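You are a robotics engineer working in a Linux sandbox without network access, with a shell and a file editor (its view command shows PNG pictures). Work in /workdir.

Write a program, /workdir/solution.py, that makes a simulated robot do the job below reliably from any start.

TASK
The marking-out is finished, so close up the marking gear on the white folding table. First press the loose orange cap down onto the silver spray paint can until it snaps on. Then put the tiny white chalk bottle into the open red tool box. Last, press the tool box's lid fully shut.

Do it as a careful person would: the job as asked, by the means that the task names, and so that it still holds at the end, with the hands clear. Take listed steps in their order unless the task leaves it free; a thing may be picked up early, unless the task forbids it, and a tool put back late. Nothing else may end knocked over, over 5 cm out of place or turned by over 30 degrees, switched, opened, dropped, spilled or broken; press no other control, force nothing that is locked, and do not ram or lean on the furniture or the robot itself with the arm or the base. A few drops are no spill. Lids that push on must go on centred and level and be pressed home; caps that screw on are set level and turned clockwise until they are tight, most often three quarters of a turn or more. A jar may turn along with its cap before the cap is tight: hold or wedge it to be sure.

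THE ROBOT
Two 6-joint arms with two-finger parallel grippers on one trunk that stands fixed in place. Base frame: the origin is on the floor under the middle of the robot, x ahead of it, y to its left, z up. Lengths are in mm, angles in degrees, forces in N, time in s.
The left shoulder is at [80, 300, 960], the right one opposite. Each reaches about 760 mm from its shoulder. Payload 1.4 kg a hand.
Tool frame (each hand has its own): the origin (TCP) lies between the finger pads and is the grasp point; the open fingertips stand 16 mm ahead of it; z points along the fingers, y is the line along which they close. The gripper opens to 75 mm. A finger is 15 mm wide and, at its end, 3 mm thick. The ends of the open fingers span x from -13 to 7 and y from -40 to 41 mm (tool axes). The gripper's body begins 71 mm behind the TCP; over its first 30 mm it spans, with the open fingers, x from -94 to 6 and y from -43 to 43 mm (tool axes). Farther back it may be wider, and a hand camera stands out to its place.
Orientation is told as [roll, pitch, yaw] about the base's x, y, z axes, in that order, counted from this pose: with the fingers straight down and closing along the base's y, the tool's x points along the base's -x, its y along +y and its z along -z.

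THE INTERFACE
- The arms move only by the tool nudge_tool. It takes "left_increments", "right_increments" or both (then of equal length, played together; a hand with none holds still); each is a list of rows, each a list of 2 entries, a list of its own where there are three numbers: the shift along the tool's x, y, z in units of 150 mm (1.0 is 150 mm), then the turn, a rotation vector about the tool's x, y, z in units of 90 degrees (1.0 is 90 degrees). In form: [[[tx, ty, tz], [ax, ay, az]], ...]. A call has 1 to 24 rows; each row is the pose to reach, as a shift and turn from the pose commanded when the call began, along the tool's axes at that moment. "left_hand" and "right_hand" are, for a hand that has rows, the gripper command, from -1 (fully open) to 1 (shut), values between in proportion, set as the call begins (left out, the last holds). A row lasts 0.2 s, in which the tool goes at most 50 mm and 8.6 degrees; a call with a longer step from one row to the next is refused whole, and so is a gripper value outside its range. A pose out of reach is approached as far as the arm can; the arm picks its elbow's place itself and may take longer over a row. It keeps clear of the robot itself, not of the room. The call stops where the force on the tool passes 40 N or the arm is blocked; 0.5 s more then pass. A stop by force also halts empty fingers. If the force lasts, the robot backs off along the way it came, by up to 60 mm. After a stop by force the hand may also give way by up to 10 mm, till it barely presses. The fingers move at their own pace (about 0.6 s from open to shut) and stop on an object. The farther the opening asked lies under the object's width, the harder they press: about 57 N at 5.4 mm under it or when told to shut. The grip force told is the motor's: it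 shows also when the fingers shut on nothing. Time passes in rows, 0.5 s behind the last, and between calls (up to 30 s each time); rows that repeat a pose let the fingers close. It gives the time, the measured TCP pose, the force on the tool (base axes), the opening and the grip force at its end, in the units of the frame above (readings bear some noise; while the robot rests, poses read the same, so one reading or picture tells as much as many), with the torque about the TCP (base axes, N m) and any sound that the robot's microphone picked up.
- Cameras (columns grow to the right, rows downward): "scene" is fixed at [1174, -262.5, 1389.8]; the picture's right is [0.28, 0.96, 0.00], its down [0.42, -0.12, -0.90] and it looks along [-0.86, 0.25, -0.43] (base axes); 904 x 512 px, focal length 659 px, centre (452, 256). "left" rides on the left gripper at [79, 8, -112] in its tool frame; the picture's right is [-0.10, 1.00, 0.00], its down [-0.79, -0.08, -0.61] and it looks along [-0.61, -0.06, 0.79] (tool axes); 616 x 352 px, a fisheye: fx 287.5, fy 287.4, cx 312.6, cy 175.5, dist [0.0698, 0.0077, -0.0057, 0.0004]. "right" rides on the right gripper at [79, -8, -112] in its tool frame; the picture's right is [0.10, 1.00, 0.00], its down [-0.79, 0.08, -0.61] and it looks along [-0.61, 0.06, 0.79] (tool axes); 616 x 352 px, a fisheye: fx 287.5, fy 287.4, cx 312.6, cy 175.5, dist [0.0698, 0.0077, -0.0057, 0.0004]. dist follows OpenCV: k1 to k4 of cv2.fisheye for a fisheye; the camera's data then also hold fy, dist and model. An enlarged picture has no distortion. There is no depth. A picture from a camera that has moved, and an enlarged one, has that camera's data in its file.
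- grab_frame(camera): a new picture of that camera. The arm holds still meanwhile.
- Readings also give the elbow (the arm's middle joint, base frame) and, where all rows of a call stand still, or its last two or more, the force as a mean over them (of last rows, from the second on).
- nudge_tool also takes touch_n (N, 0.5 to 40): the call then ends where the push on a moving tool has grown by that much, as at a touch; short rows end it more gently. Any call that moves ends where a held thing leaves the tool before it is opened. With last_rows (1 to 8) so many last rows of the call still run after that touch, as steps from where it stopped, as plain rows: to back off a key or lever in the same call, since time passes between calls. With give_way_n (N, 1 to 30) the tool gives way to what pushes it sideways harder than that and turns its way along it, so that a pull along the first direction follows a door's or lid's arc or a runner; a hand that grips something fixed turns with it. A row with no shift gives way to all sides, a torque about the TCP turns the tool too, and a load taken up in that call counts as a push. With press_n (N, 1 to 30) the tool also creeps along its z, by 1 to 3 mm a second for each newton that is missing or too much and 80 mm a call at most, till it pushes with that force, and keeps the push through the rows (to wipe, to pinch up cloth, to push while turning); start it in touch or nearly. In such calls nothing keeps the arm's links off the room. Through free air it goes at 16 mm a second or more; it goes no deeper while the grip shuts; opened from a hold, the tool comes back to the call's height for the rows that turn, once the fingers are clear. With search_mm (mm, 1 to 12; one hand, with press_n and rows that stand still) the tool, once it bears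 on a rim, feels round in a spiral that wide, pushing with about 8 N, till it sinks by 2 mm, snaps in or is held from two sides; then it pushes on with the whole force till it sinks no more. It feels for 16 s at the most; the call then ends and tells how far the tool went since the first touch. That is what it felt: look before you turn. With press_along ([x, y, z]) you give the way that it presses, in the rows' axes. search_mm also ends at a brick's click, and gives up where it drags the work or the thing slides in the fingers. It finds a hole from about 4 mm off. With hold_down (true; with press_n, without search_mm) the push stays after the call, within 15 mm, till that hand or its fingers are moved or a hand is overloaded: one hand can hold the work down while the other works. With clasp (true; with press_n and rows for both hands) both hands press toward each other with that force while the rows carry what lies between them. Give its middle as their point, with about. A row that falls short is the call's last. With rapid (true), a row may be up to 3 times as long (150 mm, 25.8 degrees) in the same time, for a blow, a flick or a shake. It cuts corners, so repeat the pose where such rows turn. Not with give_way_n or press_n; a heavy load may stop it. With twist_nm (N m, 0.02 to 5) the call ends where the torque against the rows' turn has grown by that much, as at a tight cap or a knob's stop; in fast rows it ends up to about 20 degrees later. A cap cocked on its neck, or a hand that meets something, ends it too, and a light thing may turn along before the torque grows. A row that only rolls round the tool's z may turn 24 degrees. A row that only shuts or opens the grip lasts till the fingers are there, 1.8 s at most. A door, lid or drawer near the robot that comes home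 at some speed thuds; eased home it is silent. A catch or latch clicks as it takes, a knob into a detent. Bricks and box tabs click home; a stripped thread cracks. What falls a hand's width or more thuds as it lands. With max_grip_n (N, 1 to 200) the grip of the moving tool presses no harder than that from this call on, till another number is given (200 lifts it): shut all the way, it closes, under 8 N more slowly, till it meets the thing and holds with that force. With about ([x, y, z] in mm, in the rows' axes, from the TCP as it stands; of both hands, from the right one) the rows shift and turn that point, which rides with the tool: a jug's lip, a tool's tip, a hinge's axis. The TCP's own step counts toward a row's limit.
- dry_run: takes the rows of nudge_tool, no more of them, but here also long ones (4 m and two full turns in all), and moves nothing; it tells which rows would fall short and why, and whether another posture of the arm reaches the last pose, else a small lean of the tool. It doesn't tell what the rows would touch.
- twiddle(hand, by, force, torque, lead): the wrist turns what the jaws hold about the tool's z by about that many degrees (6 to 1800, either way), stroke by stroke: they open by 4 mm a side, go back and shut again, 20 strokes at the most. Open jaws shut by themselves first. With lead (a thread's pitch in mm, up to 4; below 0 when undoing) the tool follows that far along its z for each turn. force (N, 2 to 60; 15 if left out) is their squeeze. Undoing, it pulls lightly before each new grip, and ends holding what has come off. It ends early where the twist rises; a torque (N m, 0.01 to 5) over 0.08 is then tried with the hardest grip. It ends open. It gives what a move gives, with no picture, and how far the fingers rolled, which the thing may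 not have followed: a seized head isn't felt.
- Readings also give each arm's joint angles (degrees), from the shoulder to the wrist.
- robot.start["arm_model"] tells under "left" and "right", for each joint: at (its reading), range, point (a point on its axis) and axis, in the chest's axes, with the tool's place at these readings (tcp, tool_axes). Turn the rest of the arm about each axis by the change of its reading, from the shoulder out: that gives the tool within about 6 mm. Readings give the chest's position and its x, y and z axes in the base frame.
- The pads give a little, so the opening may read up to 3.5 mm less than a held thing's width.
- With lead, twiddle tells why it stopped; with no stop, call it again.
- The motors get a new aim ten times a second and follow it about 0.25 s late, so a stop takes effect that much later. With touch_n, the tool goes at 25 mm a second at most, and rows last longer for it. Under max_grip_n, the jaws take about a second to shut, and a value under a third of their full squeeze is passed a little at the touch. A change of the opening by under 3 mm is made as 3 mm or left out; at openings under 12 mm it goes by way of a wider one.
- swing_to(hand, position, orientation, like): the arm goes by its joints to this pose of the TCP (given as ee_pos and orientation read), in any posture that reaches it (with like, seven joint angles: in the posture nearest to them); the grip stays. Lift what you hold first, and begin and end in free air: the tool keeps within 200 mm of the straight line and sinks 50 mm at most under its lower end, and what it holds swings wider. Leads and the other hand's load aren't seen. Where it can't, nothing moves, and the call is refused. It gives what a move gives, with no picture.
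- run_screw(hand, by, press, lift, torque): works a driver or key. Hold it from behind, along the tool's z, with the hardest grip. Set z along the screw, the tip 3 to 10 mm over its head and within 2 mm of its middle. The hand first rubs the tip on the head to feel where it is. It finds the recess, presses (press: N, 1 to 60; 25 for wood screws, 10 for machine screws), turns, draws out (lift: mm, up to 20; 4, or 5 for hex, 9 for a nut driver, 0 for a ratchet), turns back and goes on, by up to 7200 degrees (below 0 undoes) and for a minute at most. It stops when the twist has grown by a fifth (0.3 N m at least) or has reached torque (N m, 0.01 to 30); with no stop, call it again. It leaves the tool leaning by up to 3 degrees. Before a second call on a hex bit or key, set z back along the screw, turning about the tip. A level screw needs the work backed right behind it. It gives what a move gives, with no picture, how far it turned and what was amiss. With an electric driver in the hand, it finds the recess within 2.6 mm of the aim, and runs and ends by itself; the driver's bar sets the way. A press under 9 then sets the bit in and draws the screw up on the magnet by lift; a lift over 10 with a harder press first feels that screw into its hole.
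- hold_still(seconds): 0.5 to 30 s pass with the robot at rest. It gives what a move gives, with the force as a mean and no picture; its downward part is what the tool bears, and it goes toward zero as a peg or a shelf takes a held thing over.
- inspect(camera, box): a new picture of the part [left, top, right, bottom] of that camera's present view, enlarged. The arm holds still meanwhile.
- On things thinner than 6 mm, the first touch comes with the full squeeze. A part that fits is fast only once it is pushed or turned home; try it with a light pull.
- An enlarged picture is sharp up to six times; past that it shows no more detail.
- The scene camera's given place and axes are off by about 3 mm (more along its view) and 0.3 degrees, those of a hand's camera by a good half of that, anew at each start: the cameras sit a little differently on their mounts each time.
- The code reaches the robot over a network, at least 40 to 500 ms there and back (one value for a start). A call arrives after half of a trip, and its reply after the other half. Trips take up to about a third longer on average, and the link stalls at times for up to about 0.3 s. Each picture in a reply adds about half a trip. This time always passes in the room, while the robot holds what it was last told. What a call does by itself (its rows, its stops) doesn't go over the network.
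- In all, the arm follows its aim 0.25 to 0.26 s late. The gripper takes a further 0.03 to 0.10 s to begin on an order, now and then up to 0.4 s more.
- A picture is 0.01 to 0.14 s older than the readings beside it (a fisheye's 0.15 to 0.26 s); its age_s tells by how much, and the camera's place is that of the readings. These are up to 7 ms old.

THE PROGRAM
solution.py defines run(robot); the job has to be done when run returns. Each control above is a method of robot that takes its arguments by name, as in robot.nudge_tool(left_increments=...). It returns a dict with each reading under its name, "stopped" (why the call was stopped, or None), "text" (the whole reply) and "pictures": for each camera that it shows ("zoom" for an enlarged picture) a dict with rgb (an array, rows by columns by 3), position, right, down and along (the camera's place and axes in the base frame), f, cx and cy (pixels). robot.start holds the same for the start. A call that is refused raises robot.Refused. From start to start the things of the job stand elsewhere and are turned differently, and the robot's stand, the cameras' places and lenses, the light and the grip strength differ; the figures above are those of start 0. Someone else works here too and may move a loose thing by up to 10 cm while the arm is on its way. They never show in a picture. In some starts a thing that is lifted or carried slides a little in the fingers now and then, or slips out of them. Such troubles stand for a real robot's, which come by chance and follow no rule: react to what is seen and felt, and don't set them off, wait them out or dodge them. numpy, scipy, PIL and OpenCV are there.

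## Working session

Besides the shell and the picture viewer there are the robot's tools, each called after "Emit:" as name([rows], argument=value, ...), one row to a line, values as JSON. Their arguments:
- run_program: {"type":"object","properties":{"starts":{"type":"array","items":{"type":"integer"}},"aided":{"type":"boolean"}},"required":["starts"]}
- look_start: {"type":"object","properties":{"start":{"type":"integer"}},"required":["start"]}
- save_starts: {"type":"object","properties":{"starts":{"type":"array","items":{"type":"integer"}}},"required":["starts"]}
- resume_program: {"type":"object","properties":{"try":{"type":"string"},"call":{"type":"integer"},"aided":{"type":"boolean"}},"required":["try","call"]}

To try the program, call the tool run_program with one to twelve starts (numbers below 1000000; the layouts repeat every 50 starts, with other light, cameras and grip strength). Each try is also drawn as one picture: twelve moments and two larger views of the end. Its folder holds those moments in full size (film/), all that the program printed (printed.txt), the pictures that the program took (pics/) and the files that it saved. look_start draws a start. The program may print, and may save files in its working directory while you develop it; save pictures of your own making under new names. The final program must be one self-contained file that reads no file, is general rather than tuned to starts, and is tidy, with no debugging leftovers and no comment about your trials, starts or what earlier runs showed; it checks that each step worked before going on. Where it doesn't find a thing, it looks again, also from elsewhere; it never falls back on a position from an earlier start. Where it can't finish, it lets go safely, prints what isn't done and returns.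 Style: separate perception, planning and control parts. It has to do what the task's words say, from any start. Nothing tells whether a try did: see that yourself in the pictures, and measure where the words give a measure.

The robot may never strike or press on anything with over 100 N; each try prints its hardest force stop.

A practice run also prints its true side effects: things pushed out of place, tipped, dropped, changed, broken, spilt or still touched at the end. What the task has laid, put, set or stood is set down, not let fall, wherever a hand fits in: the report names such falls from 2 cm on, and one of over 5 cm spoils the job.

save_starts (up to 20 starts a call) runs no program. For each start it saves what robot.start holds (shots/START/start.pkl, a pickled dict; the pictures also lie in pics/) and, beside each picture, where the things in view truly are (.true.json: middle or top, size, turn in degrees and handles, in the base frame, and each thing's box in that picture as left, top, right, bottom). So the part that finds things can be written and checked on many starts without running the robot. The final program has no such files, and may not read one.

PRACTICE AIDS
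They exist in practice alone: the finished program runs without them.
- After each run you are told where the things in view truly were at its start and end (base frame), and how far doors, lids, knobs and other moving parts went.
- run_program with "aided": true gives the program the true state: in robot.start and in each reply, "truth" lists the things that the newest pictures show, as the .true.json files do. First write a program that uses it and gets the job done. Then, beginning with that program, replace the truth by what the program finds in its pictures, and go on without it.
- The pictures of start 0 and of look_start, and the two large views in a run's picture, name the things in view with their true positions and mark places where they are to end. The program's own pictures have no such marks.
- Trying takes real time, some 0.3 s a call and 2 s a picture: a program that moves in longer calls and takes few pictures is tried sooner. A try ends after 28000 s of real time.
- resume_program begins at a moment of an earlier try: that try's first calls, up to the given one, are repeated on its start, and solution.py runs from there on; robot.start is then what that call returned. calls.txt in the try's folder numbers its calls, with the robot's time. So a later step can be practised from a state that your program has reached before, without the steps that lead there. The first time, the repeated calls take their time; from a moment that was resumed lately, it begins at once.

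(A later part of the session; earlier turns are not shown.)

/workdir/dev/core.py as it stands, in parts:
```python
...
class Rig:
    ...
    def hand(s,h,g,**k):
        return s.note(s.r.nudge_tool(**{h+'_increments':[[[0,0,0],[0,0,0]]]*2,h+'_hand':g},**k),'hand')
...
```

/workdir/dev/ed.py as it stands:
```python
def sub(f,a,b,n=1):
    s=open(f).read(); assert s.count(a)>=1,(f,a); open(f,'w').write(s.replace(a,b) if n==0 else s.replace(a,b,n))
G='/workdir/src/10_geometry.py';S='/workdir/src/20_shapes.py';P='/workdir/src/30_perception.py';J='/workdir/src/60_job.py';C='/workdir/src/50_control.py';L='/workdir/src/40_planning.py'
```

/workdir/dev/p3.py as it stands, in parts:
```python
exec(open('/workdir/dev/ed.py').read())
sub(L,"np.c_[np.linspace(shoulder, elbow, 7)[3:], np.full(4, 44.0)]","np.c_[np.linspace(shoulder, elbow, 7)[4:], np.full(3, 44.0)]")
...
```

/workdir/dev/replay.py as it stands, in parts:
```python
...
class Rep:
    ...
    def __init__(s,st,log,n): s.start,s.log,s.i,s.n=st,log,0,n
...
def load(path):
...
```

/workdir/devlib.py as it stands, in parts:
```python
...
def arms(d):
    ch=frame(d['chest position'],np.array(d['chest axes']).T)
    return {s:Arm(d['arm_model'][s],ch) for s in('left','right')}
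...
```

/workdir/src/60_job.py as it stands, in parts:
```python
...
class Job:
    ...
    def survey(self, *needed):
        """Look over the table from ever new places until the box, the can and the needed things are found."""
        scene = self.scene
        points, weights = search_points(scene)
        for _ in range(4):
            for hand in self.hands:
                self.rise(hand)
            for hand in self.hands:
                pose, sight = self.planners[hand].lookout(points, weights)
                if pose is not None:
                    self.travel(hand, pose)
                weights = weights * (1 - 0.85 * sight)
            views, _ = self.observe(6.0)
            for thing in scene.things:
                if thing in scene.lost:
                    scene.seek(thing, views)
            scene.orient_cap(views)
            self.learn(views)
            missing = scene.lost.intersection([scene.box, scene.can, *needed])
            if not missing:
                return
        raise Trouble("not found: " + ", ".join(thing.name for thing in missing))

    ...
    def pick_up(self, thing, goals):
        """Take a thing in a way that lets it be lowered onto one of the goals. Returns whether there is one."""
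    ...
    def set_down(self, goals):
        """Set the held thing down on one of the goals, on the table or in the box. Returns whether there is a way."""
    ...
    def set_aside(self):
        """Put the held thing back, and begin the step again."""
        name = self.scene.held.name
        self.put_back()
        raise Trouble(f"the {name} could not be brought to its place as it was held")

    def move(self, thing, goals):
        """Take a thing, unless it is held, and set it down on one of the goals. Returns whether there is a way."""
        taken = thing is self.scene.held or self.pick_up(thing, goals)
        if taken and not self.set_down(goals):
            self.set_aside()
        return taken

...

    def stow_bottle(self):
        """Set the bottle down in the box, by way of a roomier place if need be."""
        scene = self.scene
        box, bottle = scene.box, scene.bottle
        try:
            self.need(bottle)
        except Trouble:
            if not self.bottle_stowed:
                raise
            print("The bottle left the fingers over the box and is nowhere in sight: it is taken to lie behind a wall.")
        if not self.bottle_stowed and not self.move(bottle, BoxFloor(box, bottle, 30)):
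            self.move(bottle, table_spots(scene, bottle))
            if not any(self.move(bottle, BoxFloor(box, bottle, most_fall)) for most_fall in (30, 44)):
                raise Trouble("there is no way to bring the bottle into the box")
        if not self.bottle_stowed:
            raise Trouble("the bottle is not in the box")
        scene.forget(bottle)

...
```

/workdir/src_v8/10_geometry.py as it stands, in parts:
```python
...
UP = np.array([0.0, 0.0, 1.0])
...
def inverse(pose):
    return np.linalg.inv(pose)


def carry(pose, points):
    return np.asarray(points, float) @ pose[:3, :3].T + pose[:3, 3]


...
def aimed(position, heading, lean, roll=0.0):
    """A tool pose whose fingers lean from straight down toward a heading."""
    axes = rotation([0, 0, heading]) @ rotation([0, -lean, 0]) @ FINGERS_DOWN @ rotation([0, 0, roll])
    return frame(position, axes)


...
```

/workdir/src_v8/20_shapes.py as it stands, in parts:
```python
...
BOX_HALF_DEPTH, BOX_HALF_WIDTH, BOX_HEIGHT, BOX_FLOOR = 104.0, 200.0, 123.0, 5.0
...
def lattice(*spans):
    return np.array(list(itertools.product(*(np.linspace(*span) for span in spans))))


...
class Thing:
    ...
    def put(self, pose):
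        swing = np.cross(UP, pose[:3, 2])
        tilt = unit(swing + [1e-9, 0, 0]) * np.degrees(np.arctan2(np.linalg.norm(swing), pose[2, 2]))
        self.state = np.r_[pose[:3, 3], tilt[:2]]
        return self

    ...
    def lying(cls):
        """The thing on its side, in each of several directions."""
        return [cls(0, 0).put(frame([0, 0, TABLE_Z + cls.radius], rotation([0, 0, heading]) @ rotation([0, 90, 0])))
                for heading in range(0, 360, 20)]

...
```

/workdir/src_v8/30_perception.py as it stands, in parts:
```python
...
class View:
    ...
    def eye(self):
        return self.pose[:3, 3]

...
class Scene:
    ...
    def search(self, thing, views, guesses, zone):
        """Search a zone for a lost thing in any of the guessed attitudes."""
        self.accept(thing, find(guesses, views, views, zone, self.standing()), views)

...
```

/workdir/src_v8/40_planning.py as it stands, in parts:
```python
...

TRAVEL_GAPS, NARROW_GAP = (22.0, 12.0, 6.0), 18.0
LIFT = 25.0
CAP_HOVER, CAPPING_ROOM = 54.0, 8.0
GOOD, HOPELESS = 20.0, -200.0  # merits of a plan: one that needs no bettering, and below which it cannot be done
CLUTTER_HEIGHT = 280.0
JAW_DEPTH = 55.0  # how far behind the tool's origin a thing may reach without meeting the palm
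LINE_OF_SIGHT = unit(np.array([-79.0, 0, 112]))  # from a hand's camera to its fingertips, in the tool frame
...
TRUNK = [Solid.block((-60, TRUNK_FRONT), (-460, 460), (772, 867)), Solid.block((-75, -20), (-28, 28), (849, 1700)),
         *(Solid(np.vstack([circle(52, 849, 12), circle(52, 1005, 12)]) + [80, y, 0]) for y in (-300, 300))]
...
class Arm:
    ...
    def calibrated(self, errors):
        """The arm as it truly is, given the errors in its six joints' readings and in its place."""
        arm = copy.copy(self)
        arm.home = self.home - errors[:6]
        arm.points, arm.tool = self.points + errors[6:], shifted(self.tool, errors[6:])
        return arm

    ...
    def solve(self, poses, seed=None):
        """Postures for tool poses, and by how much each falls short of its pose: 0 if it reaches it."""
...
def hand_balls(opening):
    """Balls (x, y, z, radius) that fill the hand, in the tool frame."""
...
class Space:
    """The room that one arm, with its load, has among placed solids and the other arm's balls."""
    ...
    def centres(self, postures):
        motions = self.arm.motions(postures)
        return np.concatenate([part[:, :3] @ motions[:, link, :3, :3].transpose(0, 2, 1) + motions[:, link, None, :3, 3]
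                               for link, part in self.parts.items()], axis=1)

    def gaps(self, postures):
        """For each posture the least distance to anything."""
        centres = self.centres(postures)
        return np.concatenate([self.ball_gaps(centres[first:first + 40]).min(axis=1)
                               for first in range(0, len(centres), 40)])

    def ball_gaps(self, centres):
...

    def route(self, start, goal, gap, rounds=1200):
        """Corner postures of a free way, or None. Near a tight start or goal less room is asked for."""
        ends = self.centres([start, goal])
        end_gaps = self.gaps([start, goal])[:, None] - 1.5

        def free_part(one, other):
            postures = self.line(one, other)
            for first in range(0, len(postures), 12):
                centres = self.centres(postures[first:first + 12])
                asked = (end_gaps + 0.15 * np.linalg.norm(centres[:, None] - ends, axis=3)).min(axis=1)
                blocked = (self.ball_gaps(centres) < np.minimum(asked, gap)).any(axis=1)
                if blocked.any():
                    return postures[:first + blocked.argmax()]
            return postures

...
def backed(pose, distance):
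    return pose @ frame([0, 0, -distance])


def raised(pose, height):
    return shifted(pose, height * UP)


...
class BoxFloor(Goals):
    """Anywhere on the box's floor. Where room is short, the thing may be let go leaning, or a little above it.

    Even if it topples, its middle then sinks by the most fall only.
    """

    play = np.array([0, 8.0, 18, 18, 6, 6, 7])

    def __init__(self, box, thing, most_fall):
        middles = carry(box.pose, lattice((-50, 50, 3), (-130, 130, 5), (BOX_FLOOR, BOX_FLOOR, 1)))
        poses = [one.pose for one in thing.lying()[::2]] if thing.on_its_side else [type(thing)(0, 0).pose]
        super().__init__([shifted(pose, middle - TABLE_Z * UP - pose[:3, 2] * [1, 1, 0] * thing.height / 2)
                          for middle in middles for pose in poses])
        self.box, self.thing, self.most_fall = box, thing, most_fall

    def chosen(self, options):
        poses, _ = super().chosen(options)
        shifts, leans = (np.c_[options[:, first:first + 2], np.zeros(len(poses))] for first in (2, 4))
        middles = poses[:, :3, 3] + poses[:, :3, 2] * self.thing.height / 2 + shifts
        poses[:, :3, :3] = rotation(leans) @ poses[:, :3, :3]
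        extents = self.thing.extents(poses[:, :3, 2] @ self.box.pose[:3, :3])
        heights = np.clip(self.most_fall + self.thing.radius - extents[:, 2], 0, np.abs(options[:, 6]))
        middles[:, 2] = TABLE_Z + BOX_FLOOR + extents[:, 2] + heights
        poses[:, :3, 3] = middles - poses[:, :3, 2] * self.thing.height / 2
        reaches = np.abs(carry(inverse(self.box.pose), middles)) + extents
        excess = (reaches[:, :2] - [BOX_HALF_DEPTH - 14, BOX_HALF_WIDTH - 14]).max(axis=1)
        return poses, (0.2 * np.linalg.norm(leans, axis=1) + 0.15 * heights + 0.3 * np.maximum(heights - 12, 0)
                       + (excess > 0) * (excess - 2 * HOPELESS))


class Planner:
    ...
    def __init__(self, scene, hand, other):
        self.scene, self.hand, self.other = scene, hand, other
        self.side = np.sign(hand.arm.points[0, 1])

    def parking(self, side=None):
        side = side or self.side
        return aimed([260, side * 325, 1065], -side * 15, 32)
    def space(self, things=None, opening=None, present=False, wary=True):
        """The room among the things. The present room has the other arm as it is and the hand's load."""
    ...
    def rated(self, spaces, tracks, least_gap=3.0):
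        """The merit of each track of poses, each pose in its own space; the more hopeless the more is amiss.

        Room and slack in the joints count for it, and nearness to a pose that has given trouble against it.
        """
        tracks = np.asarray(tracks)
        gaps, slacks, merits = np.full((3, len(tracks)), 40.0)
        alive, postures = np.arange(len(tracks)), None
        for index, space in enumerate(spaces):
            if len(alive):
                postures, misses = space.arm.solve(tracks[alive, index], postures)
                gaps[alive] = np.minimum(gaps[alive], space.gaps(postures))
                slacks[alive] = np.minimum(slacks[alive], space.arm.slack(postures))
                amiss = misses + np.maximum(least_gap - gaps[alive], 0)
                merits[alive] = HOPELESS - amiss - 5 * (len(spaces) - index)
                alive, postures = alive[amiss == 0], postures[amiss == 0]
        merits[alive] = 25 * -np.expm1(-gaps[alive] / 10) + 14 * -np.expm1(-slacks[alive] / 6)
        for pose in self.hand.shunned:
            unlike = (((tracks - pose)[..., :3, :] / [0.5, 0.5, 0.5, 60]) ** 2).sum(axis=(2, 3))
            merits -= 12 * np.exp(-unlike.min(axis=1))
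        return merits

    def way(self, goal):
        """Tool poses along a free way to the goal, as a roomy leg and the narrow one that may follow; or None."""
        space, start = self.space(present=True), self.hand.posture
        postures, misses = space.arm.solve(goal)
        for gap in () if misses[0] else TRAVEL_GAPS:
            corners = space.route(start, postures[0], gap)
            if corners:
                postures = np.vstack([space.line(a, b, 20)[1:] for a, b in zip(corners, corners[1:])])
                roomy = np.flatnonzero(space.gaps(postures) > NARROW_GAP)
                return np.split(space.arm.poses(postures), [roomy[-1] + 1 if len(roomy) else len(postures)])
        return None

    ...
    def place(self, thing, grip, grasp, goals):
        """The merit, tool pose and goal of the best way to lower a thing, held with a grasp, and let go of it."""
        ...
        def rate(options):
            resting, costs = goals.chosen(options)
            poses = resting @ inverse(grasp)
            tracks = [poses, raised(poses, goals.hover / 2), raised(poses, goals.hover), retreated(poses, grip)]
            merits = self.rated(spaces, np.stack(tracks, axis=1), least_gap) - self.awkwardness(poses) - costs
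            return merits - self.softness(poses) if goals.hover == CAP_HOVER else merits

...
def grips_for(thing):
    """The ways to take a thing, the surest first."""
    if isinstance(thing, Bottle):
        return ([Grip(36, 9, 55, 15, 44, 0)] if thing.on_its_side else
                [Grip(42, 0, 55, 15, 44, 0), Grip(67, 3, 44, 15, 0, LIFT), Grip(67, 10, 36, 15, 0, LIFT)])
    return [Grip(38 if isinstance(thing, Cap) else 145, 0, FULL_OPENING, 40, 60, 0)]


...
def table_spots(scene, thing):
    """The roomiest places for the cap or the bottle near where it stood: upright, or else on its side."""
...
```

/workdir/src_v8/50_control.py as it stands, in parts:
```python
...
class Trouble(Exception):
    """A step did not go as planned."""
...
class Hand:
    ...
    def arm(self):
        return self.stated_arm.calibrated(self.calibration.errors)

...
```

```bash
cd /workdir; cat > dev/rev6.py <<'E'
from replay import *
import time
job=load('/tmp/046_start209_214.pkl'); sc=job.scene; b=sc.bottle; hand=job.hands[1]; pl=job.planners[hand]
print('errors',hand.calibration.errors,'box',sc.box.state)
goals=BoxFloor(sc.box,b,44)
m,p,g=pl.place(b,hand.grip,hand.grasp,goals); print(m,p[:3,3],p[:3,2].round(2).tolist(),g[:3,3])
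sp=pl.space(present=True)
for h in (0,25,50,80,110):
    q,miss=sp.arm.solve(raised(p,h)); c=sp.centres(q); bg=sp.ball_gaps(c)[0]; i=bg.argmin()
    per=[(c[0,i]@pl_[:,:3].T+pl_[:,3]).max() for pl_ in sp.planes]
    print('   ',h,q[0],miss,'gap',bg.min().round(1),'ball',i,c[0,i],sp.radii[i],'solid',int(np.argmin(per)))
q=sp.arm.solve(raised(p,25))[0][0]
for gap,rounds in ((6,1200),(6,6000),(3,1200),(3,6000)):
    t=time.time(); r=sp.route(hand.posture,q,gap,rounds); print(gap,rounds,r and len(r),round(time.time()-t))
E
export OMP_NUM_THREADS=1; cd dev; python rev6.py
```

```text
errors [ -1.1   0.7  -2.   -1.6  -0.6   0.2 -18.6 -14.8   1.1] box [680.8 -47.1 173.6 105. ]
5.8497617306923315 [ 635.3 -167.2  831.9] [0.3, 0.76, -0.57] [ 636.7 -159.6  762.3]
    0 [  5.6  67.6  45.   37.9  43.3 -48.1] [0.] gap 4.1 ball 11 [ 530.  -275.9 1035.5] 40.0 solid 15
    25 [  5.6  66.5  41.4  42.5  43.3 -48.1] [0.] gap 4.2 ball 11 [ 529.3 -275.9 1058.4] 40.0 solid 15
    50 [  5.6  66.5  35.7  48.2  43.3 -48.1] [0.] gap 4.4 ball 11 [ 528.6 -276.  1080.8] 40.0 solid 15
    80 [  5.6  70.   24.   58.4  43.4 -48.1] [10.9] gap 4.2 ball 11 [ 529.4 -275.9 1098.3] 40.0 solid 15
    110 [  5.7  71.8  24.   67.6  43.4 -47.7] [68.3] gap -2.5 ball 111 [ 573.4 -165.8  814.1] 8.0 solid 10
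6 1200 None 6
6 6000 6 19
3 1200 7 4
3 6000 5 3
```

```bash
cd /workdir; python - <<'E'
import pickle,numpy as np
for r in ('046_start252','046_start202'):
    st,log=pickle.load(open(f'runs/{r}/log.pkl','rb'))
    for i,(n,a,rep) in enumerate(log):
        if 'out of reach' in rep.get('text',''):
            k=[x for x in a if 'incr' in x][0]; h=k.split('_')[0]
            line=[l for l in rep['text'].split('\n') if 'out of reach' in l][0]
            print(r,i,a[k][0],line[:230],rep[h+'_ee_pos'],rep[h+'_joint angles'],rep[h+'_grip_width'])
E
```

```text
046_start252 142 4 left hand out of reach, approached as far as the arm can: row 3 (row 3: the arm would meet the robot's body; short by 9.0 mm and 3.0 degrees) [313.0, -143.5, 849.4] [72.4, 36.5, 0.0, 117.8, -37.0, 136.2, 24.8] 36.0
046_start252 146 9 left hand out of reach, approached as far as the arm can: row 1 (row 1: the arm would meet the robot's body; short by 3.0 mm and 0.0 degrees) [312.7, -142.8, 863.3] [72.4, 34.0, 0.0, 117.9, -34.8, 136.2, 24.8] 36.0
046_start252 166 7 left hand out of reach, approached as far as the arm can: row 6 (row 6: the arm would meet the robot's body; short by 7.0 mm and 1.0 degrees) [322.6, -161.7, 868.2] [74.2, 60.1, 0.0, 51.3, 64.1, 152.3, 92.8] 36.0
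046_start202 179 4 left hand out of reach, approached as far as the arm can: row 2 (row 2: the arm would meet the robot's body; short by 9.0 mm and 2.0 degrees) [318.1, -128.0, 869.8] [71.6, 31.5, 0.0, 114.2, -20.5, 138.1, 28.3] 36.1
```

```bash
cd /workdir; cat > dev/body.py <<'E'
import sys; sys.path.insert(0,'/workdir')
from devlib import *
import re
for f in sorted(glob.glob('/workdir/runs/0[2-4]*/log.pkl')):
    try: st,log=pickle.load(open(f,'rb')); A=arms(st)
    except Exception: continue
    cal=pickle.load(open(f.replace('log','cal'),'rb')) if os.path.exists(f.replace('log','cal')) else {}
    for i,(n,a,rep) in enumerate(log):
        if 'out of reach' in rep.get('text',''):
            h=[x for x in a if 'incr' in x][0].split('_')[0]; why=re.search(r'\(row \d+: ([^;)]*)',rep['text']).group(1)
            q=np.array(rep[h+'_joint angles'])[A[h].moving]; sp=Space(A[h],hand_balls(rep[h+'_grip_width']),[(np.eye(4),s) for s in TRUNK])
            c=sp.centres(q); g=sp.ball_gaps(c)[0]; k=g.argmin(); ks=[x for x in cal if x<=i and len(cal[x][0])==3]
            e=cal[max(ks)][0][1+(h=='right')] if ks else np.zeros(9)
            sp2=Space(A[h].calibrated(e),hand_balls(rep[h+'_grip_width']),[(np.eye(4),s) for s in TRUNK])
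            print(f.split('/')[3],i,h,why[:32],'stated gap',g.min().round(1),k,c[0,k],'true',sp2.gaps(q),e[6:])
E
OMP_NUM_THREADS=1 python dev/body.py
```

```text
021_start1 19 left the arm would meet the robot's b stated gap -0.2 41 [179.8 162.9 867.9] true [-0.2] [0. 0. 0.]
021_start1 179 left joint 5 at its end (1 is at the  stated gap -40.2 97 [ 15.4 433.4 862.8] true [-40.2] [0. 0. 0.]
021_start11 88 right the arm would meet the other arm stated gap 33.5 2 [  57.5  -95.5 1148.9] true [33.5] [0. 0. 0.]
021_start11 89 left the arm would meet the other arm stated gap 59.7 0 [ -13.6  291.8 1108.7] true [59.7] [0. 0. 0.]
021_start11 90 left the arm would meet the other arm stated gap 59.7 0 [ -13.6  291.8 1108.7] true [59.7] [0. 0. 0.]
021_start11 91 left the arm would meet the other arm stated gap 59.7 0 [ -13.6  291.8 1108.7] true [59.7] [0. 0. 0.]
022_start7 90 right the arm is stretched stated gap 72.6 0 [ 233.8 -213.3  983.6] true [60.6] [-18.8  -1.4   7.9]
022_start7 109 right the arm is stretched stated gap 76.2 0 [ 233.7 -214.9  989. ] true [60.3] [-17.2  -2.    7. ]
028_start20 36 right the arm can't take that pose fro stated gap 61.3 74 [240.3 161.  936.2] true [54.8] [-8.7 -7.2 -1.7]
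028_start23 163 left joint 4 at its end (1 is at the  stated gap 49.2 0 [ 113.3  160.5 1079.2] true [46.2] [ 2.7  5.5 -4.6]
046_start202 179 left the arm would meet the robot's b stated gap -1.8 104 [184.2 -93.8 838.1] true [22.1] [12.7 -8.6 -1.8]
046_start252 142 left the arm would meet the robot's b stated gap -2.7 104 [ 183.3 -103.9  808.8] true [13.6] [ 4.9 -5.1  0.4]
046_start252 146 left the arm would meet the robot's b stated gap -3.0 104 [ 183.  -103.2  822.7] true [13.8] [ 5.4 -4.1 -0.1]
046_start252 166 left the arm would meet the robot's b stated gap 1.0 105 [ 187.  -197.8  849.1] true [8.1] [ 5.6 -3.5 -2.6]
```

```bash
cd /workdir; cp -r src src_v9; python - <<'E'
exec(open('/workdir/dev/ed.py').read())
sub(L,'''TRAVEL_GAPS, NARROW_GAP = (22.0, 12.0, 6.0), 18.0
''','''# The room asked of a way, the most first, and how fast it must widen to that from a tight start or goal.
TRAVEL_GAPS = ((22.0, 0.15), (12.0, 0.15), (6.0, 0.15), (6.0, 0.04), (6.0, 0.01))
NARROW_GAP = 18.0
''')
sub(L,'def route(self, start, goal, gap, rounds=1200):','def route(self, start, goal, gap, widening, rounds=1200):')
sub(L,'asked = (end_gaps + 0.15 * np.linalg','asked = (end_gaps + widening * np.linalg')
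sub(L,'''        for gap in () if misses[0] else TRAVEL_GAPS:
            corners = space.route(start, postures[0], gap)
''','''        for gap, widening in () if misses[0] else TRAVEL_GAPS:
            corners = space.route(start, postures[0], gap, widening)
''')
sub(L,'''        self.side = np.sign(hand.arm.points[0, 1])
''','''        self.side = np.sign(hand.arm.points[0, 1])
        # The robot keeps the arm off its trunk by the readings, however they err.
        self.by_readings = Space(hand.stated_arm, hand_balls(0), [(np.eye(4), solid) for solid in TRUNK])
''')
sub(L,'''                gaps[alive] = np.minimum(gaps[alive], space.gaps(postures))
''','''                gaps[alive] = np.min([gaps[alive], space.gaps(postures), self.by_readings.gaps(postures)], axis=0)
''')
sub(L,'''    Even if it topples, its middle then sinks by the most fall only.
''','''    Even if it topples, its middle then sinks by the most fall only. It goes in as it was found: upright or lying.
''')
sub(L,'''    def __init__(self, box, thing, most_fall):
        middles = carry(box.pose, lattice((-50, 50, 3), (-130, 130, 5), (BOX_FLOOR, BOX_FLOOR, 1)))
        poses = [one.pose for one in thing.lying()[::2]] if thing.on_its_side else [type(thing)(0, 0).pose]
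''','''    def __init__(self, scene, thing, most_fall):
        box, found = scene.box, copy.copy(thing).put(scene.held_from) if thing is scene.held else thing
        middles = carry(box.pose, lattice((-50, 50, 3), (-130, 130, 5), (BOX_FLOOR, BOX_FLOOR, 1)))
        poses = [one.pose for one in thing.lying()[::2]] if found.on_its_side else [type(thing)(0, 0).pose]
''')
sub(L,'''CLUTTER_HEIGHT = 280.0
''','''MOST_FALLS = (30.0, 44.0)  # how far the bottle may sink when let go in the box: if it can be helped, and at all
CLUTTER_HEIGHT = 280.0
''')
sub(J,'''        scene = self.scene
        box, bottle = scene.box, scene.bottle
        try:
''','''        scene, bottle = self.scene, self.scene.bottle
        try:
''')
sub(J,'''        if not self.bottle_stowed and not self.move(bottle, BoxFloor(box, bottle, 30)):
            self.move(bottle, table_spots(scene, bottle))
            if not any(self.move(bottle, BoxFloor(box, bottle, most_fall)) for most_fall in (30, 44)):
                raise Trouble("there is no way to bring the bottle into the box")
        if not self.bottle_stowed:
''','''        if not self.bottle_stowed:
            if scene.held is not bottle:
                self.fetch_bottle()
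            if not any(self.set_down(BoxFloor(scene, bottle, most_fall)) for most_fall in MOST_FALLS):
                self.set_aside()
        if not self.bottle_stowed:
''')
sub(J,'''    def stow_bottle(self):
        """Set the bottle down in the box, by way of a roomier place if need be."""
''','''    def fetch_bottle(self):
        """Take the bottle so that it can go into the box. If need be, first move it to a roomier place."""
        scene, bottle = self.scene, self.scene.bottle
        if not self.pick_up(bottle, BoxFloor(scene, bottle, MOST_FALLS[0])):
            self.move(bottle, table_spots(scene, bottle))
            if not any(self.pick_up(bottle, BoxFloor(scene, bottle, most_fall)) for most_fall in MOST_FALLS):
                raise Trouble("there is no way to bring the bottle into the box")

    def stow_bottle(self):
''')
E
cat > dev/rev7.py <<'E'
from replay import *
import time
job=load('/tmp/046_start209_153.pkl'); sc=job.scene; b=sc.bottle; hand=job.hands[1]; pl=job.planners[hand]
print(hand.calibration.errors,sc.box.state)
def mk(rounds,keep,decay,kids):
    def bettered(rate, options, play):
        random = np.random.default_rng(0)
        for share in decay ** np.arange(rounds):
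            merits = rate(options)
            best = options[np.argsort(-merits)[:keep]]
            if merits.max() > GOOD: break
            options = np.vstack([best, np.repeat(best, kids, axis=0) + random.normal(0, share * play, (kids * len(best), len(play)))])
        return merits.max(), best[0]
    return bettered
fall=int(sys.argv[1])
for cfg in ((12,12,.8,10),(24,12,.9,10),(24,24,.9,10)):
    devlib.bettered=mk(*cfg); t=time.time()
    for grip in grips_for(b)[1:]:
        row=[]
        for lean in range(30,80,10):
            grasp=inverse(backed(aimed(grip.height*UP,0,lean),grip.shallow))
            row.append(f"{pl.place(b,grip,grasp,BoxFloor(sc,b,fall))[0]:.0f}")
        print(fall,cfg,grip[:2],*row,round(time.time()-t),flush=True)
E
export OMP_NUM_THREADS=1; cd dev; (python rev7.py 30 > /tmp/a.txt 2>&1 & python rev7.py 44 > /tmp/b.txt 2>&1; wait); cat /tmp/a.txt /tmp/b.txt
```

```text
[ -0.8   1.2  -1.6  -2.8  -0.2   1.  -19.9 -13.1   2.3] [677.7 -47.3 173.5 105. ]
30 (12, 12, 0.8, 10) (67, 3) -232 -231 -230 -231 -234 4
30 (12, 12, 0.8, 10) (67, 10) -231 -229 -220 -230 -232 8
30 (24, 12, 0.9, 10) (67, 3) -231 -231 -230 -230 -232 8
30 (24, 12, 0.9, 10) (67, 10) -230 -228 6 -230 -232 15
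30 (24, 24, 0.9, 10) (67, 3) -231 -230 -230 -230 -232 12
30 (24, 24, 0.9, 10) (67, 10) -230 -228 6 1 -232 23
[ -0.8   1.2  -1.6  -2.8  -0.2   1.  -19.9 -13.1   2.3] [677.7 -47.3 173.5 105. ]
44 (12, 12, 0.8, 10) (67, 3) -235 -231 -231 -231 -234 4
44 (12, 12, 0.8, 10) (67, 10) -231 -229 9 7 -232 9
44 (24, 12, 0.9, 10) (67, 3) -234 -230 -230 -230 -234 8
44 (24, 12, 0.9, 10) (67, 10) -231 -228 9 8 6 16
44 (24, 24, 0.9, 10) (67, 3) -231 7 6 5 -232 14
44 (24, 24, 0.9, 10) (67, 10) -230 9 9 7 6 27
```

```bash
cd /workdir; ls; wc -l src/*; grep -n "def bettered" -A45 src/40_planning.py; grep -n "ATTEMPTS" src/*.py
```

```text
__pycache__
dbg.sh
dev
devlib.py
lib.py
mk.sh
mkfinal.sh
mont.py
ovbox.py
pics
runs
sheet.py
shots
solution.py
solution_run038.py
src
src_v3
src_v4
src_v5
src_v6
src_v7
src_v8
src_v9
start0
tab.py
tab2.py
view
   152 src/10_geometry.py
   244 src/20_shapes.py
   557 src/30_perception.py
   647 src/40_planning.py
   155 src/50_control.py
   453 src/60_job.py
  2208 total
260:def bettered(rate, options, play, rounds=12):
261-    """The best merit and option: of those given, and, until one is good, of ever closer variants of the best."""
262-    random = np.random.default_rng(0)
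263-    for share in 0.8 ** np.arange(rounds):
264-        merits = rate(options)
265-        best = options[np.argsort(-merits)[:12]]
266-        if merits.max() > GOOD:
267-            break
268-        variants = np.repeat(best, 10, axis=0) + random.normal(0, share * play, (10 * len(best), len(play)))
269-        options = np.vstack([best, variants])
270-    return merits.max(), best[0]
271-
272-
273-class Goals:
274-    """Poses at which a thing may be set down, lowered from the hover height and spun by so many degrees at most.
275-
276-    Those in which it stands upright are preferred by the given merit. The arm needs the least gap there.
277-    """
278-
279-    play = np.array([0, 6.0])
280-
281-    def __init__(self, poses, hover=LIFT, spin=180, upright=0, least_gap=3.0):
282-        self.poses = np.reshape(poses, (-1, 4, 4))
283-        self.hover, self.spin, self.upright, self.least_gap = hover, spin, upright, least_gap
284-
285-    def options(self):
286-        """Rows that each stand for a way to set the thing down: a pose's number, and a spin about its axis."""
287-        spins = [spin for spin in range(-180, 180, 15) if abs(spin) <= self.spin]
288-        options = list(itertools.product(range(len(self.poses)), spins))
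289-        return np.pad(np.array(options, float).reshape(-1, 2), ((0, 0), (0, len(self.play) - 2)))
290-
291-    def chosen(self, options):
292-        """The thing's pose for each of the options, and what that costs in merit."""
293-        poses = self.poses[options[:, 0].astype(int)]
294-        poses[:, :3, :3] = poses[:, :3, :3] @ rotation(np.outer(np.clip(options[:, 1], -self.spin, self.spin), UP))
295-        return poses, self.upright * (1 - poses[:, 2, 2])
296-
297-
298-class BoxFloor(Goals):
299-    """Anywhere on the box's floor. Where room is short, the thing may be let go leaning, or a little above it.
300-
301-    Even if it topples, its middle then sinks by the most fall only. It goes in as it was found: upright or lying.
302-    """
303-
304-    play = np.array([0, 8.0, 18, 18, 6, 6, 7])
305-
src/60_job.py:8:    ATTEMPTS = 6
src/60_job.py:407:        for attempt in range(self.ATTEMPTS):
```

```bash
cd /workdir; diff -r src_v9 src; cat mk.sh mkfinal.sh; nproc
```

```text
diff -r src_v9/40_planning.py src/40_planning.py
5c5,7
< TRAVEL_GAPS, NARROW_GAP = (22.0, 12.0, 6.0), 18.0
---
> # The room asked of a way, the most first, and how fast it must widen to that from a tight start or goal.
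> TRAVEL_GAPS = ((22.0, 0.15), (12.0, 0.15), (6.0, 0.15), (6.0, 0.04), (6.0, 0.01))
> NARROW_GAP = 18.0
8a11
> MOST_FALLS = (30.0, 44.0)  # how far the bottle may sink when let go in the box: if it can be helped, and at all
182c185
<     def route(self, start, goal, gap, rounds=1200):
---
>     def route(self, start, goal, gap, widening, rounds=1200):
191c194
<                 asked = (end_gaps + 0.15 * np.linalg.norm(centres[:, None] - ends, axis=3)).min(axis=1)
---
>                 asked = (end_gaps + widening * np.linalg.norm(centres[:, None] - ends, axis=3)).min(axis=1)
298c301
<     Even if it topples, its middle then sinks by the most fall only.
---
>     Even if it topples, its middle then sinks by the most fall only. It goes in as it was found: upright or lying.
303c306,307
<     def __init__(self, box, thing, most_fall):
---
>     def __init__(self, scene, thing, most_fall):
>         box, found = scene.box, copy.copy(thing).put(scene.held_from) if thing is scene.held else thing
305c309
<         poses = [one.pose for one in thing.lying()[::2]] if thing.on_its_side else [type(thing)(0, 0).pose]
---
>         poses = [one.pose for one in thing.lying()[::2]] if found.on_its_side else [type(thing)(0, 0).pose]
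330a335,336
>         # The robot keeps the arm off its trunk by the readings, however they err.
>         self.by_readings = Space(hand.stated_arm, hand_balls(0), [(np.eye(4), solid) for solid in TRUNK])
365c371
<                 gaps[alive] = np.minimum(gaps[alive], space.gaps(postures))
---
>                 gaps[alive] = np.min([gaps[alive], space.gaps(postures), self.by_readings.gaps(postures)], axis=0)
380,381c386,387
<         for gap in () if misses[0] else TRAVEL_GAPS:
<             corners = space.route(start, postures[0], gap)
---
>         for gap, widening in () if misses[0] else TRAVEL_GAPS:
>             corners = space.route(start, postures[0], gap, widening)
diff -r src_v9/60_job.py src/60_job.py
322a323,330
>     def fetch_bottle(self):
>         """Take the bottle so that it can go into the box. If need be, first move it to a roomier place."""
>         scene, bottle = self.scene, self.scene.bottle
>         if not self.pick_up(bottle, BoxFloor(scene, bottle, MOST_FALLS[0])):
>             self.move(bottle, table_spots(scene, bottle))
>             if not any(self.pick_up(bottle, BoxFloor(scene, bottle, most_fall)) for most_fall in MOST_FALLS):
>                 raise Trouble("there is no way to bring the bottle into the box")
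> 
324,326c332
<         """Set the bottle down in the box, by way of a roomier place if need be."""
<         scene = self.scene
<         box, bottle = scene.box, scene.bottle
---
>         scene, bottle = self.scene, self.scene.bottle
333,336c339,343
<         if not self.bottle_stowed and not self.move(bottle, BoxFloor(box, bottle, 30)):
<             self.move(bottle, table_spots(scene, bottle))
<             if not any(self.move(bottle, BoxFloor(box, bottle, most_fall)) for most_fall in (30, 44)):
<                 raise Trouble("there is no way to bring the bottle into the box")
---
>         if not self.bottle_stowed:
>             if scene.held is not bottle:
>                 self.fetch_bottle()
>             if not any(self.set_down(BoxFloor(scene, bottle, most_fall)) for most_fall in MOST_FALLS):
>                 self.set_aside()
#!/bin/sh
cd /workdir && cat src/[1-6]*.py dev/dbg.py > solution.py && python -m pyflakes solution.py 2>/dev/null; python -m py_compile solution.py
#!/bin/sh
cd /workdir && cat src/[1-6]*.py | grep -v '^ *DBG(' > solution.py && python -m py_compile solution.py
2
```

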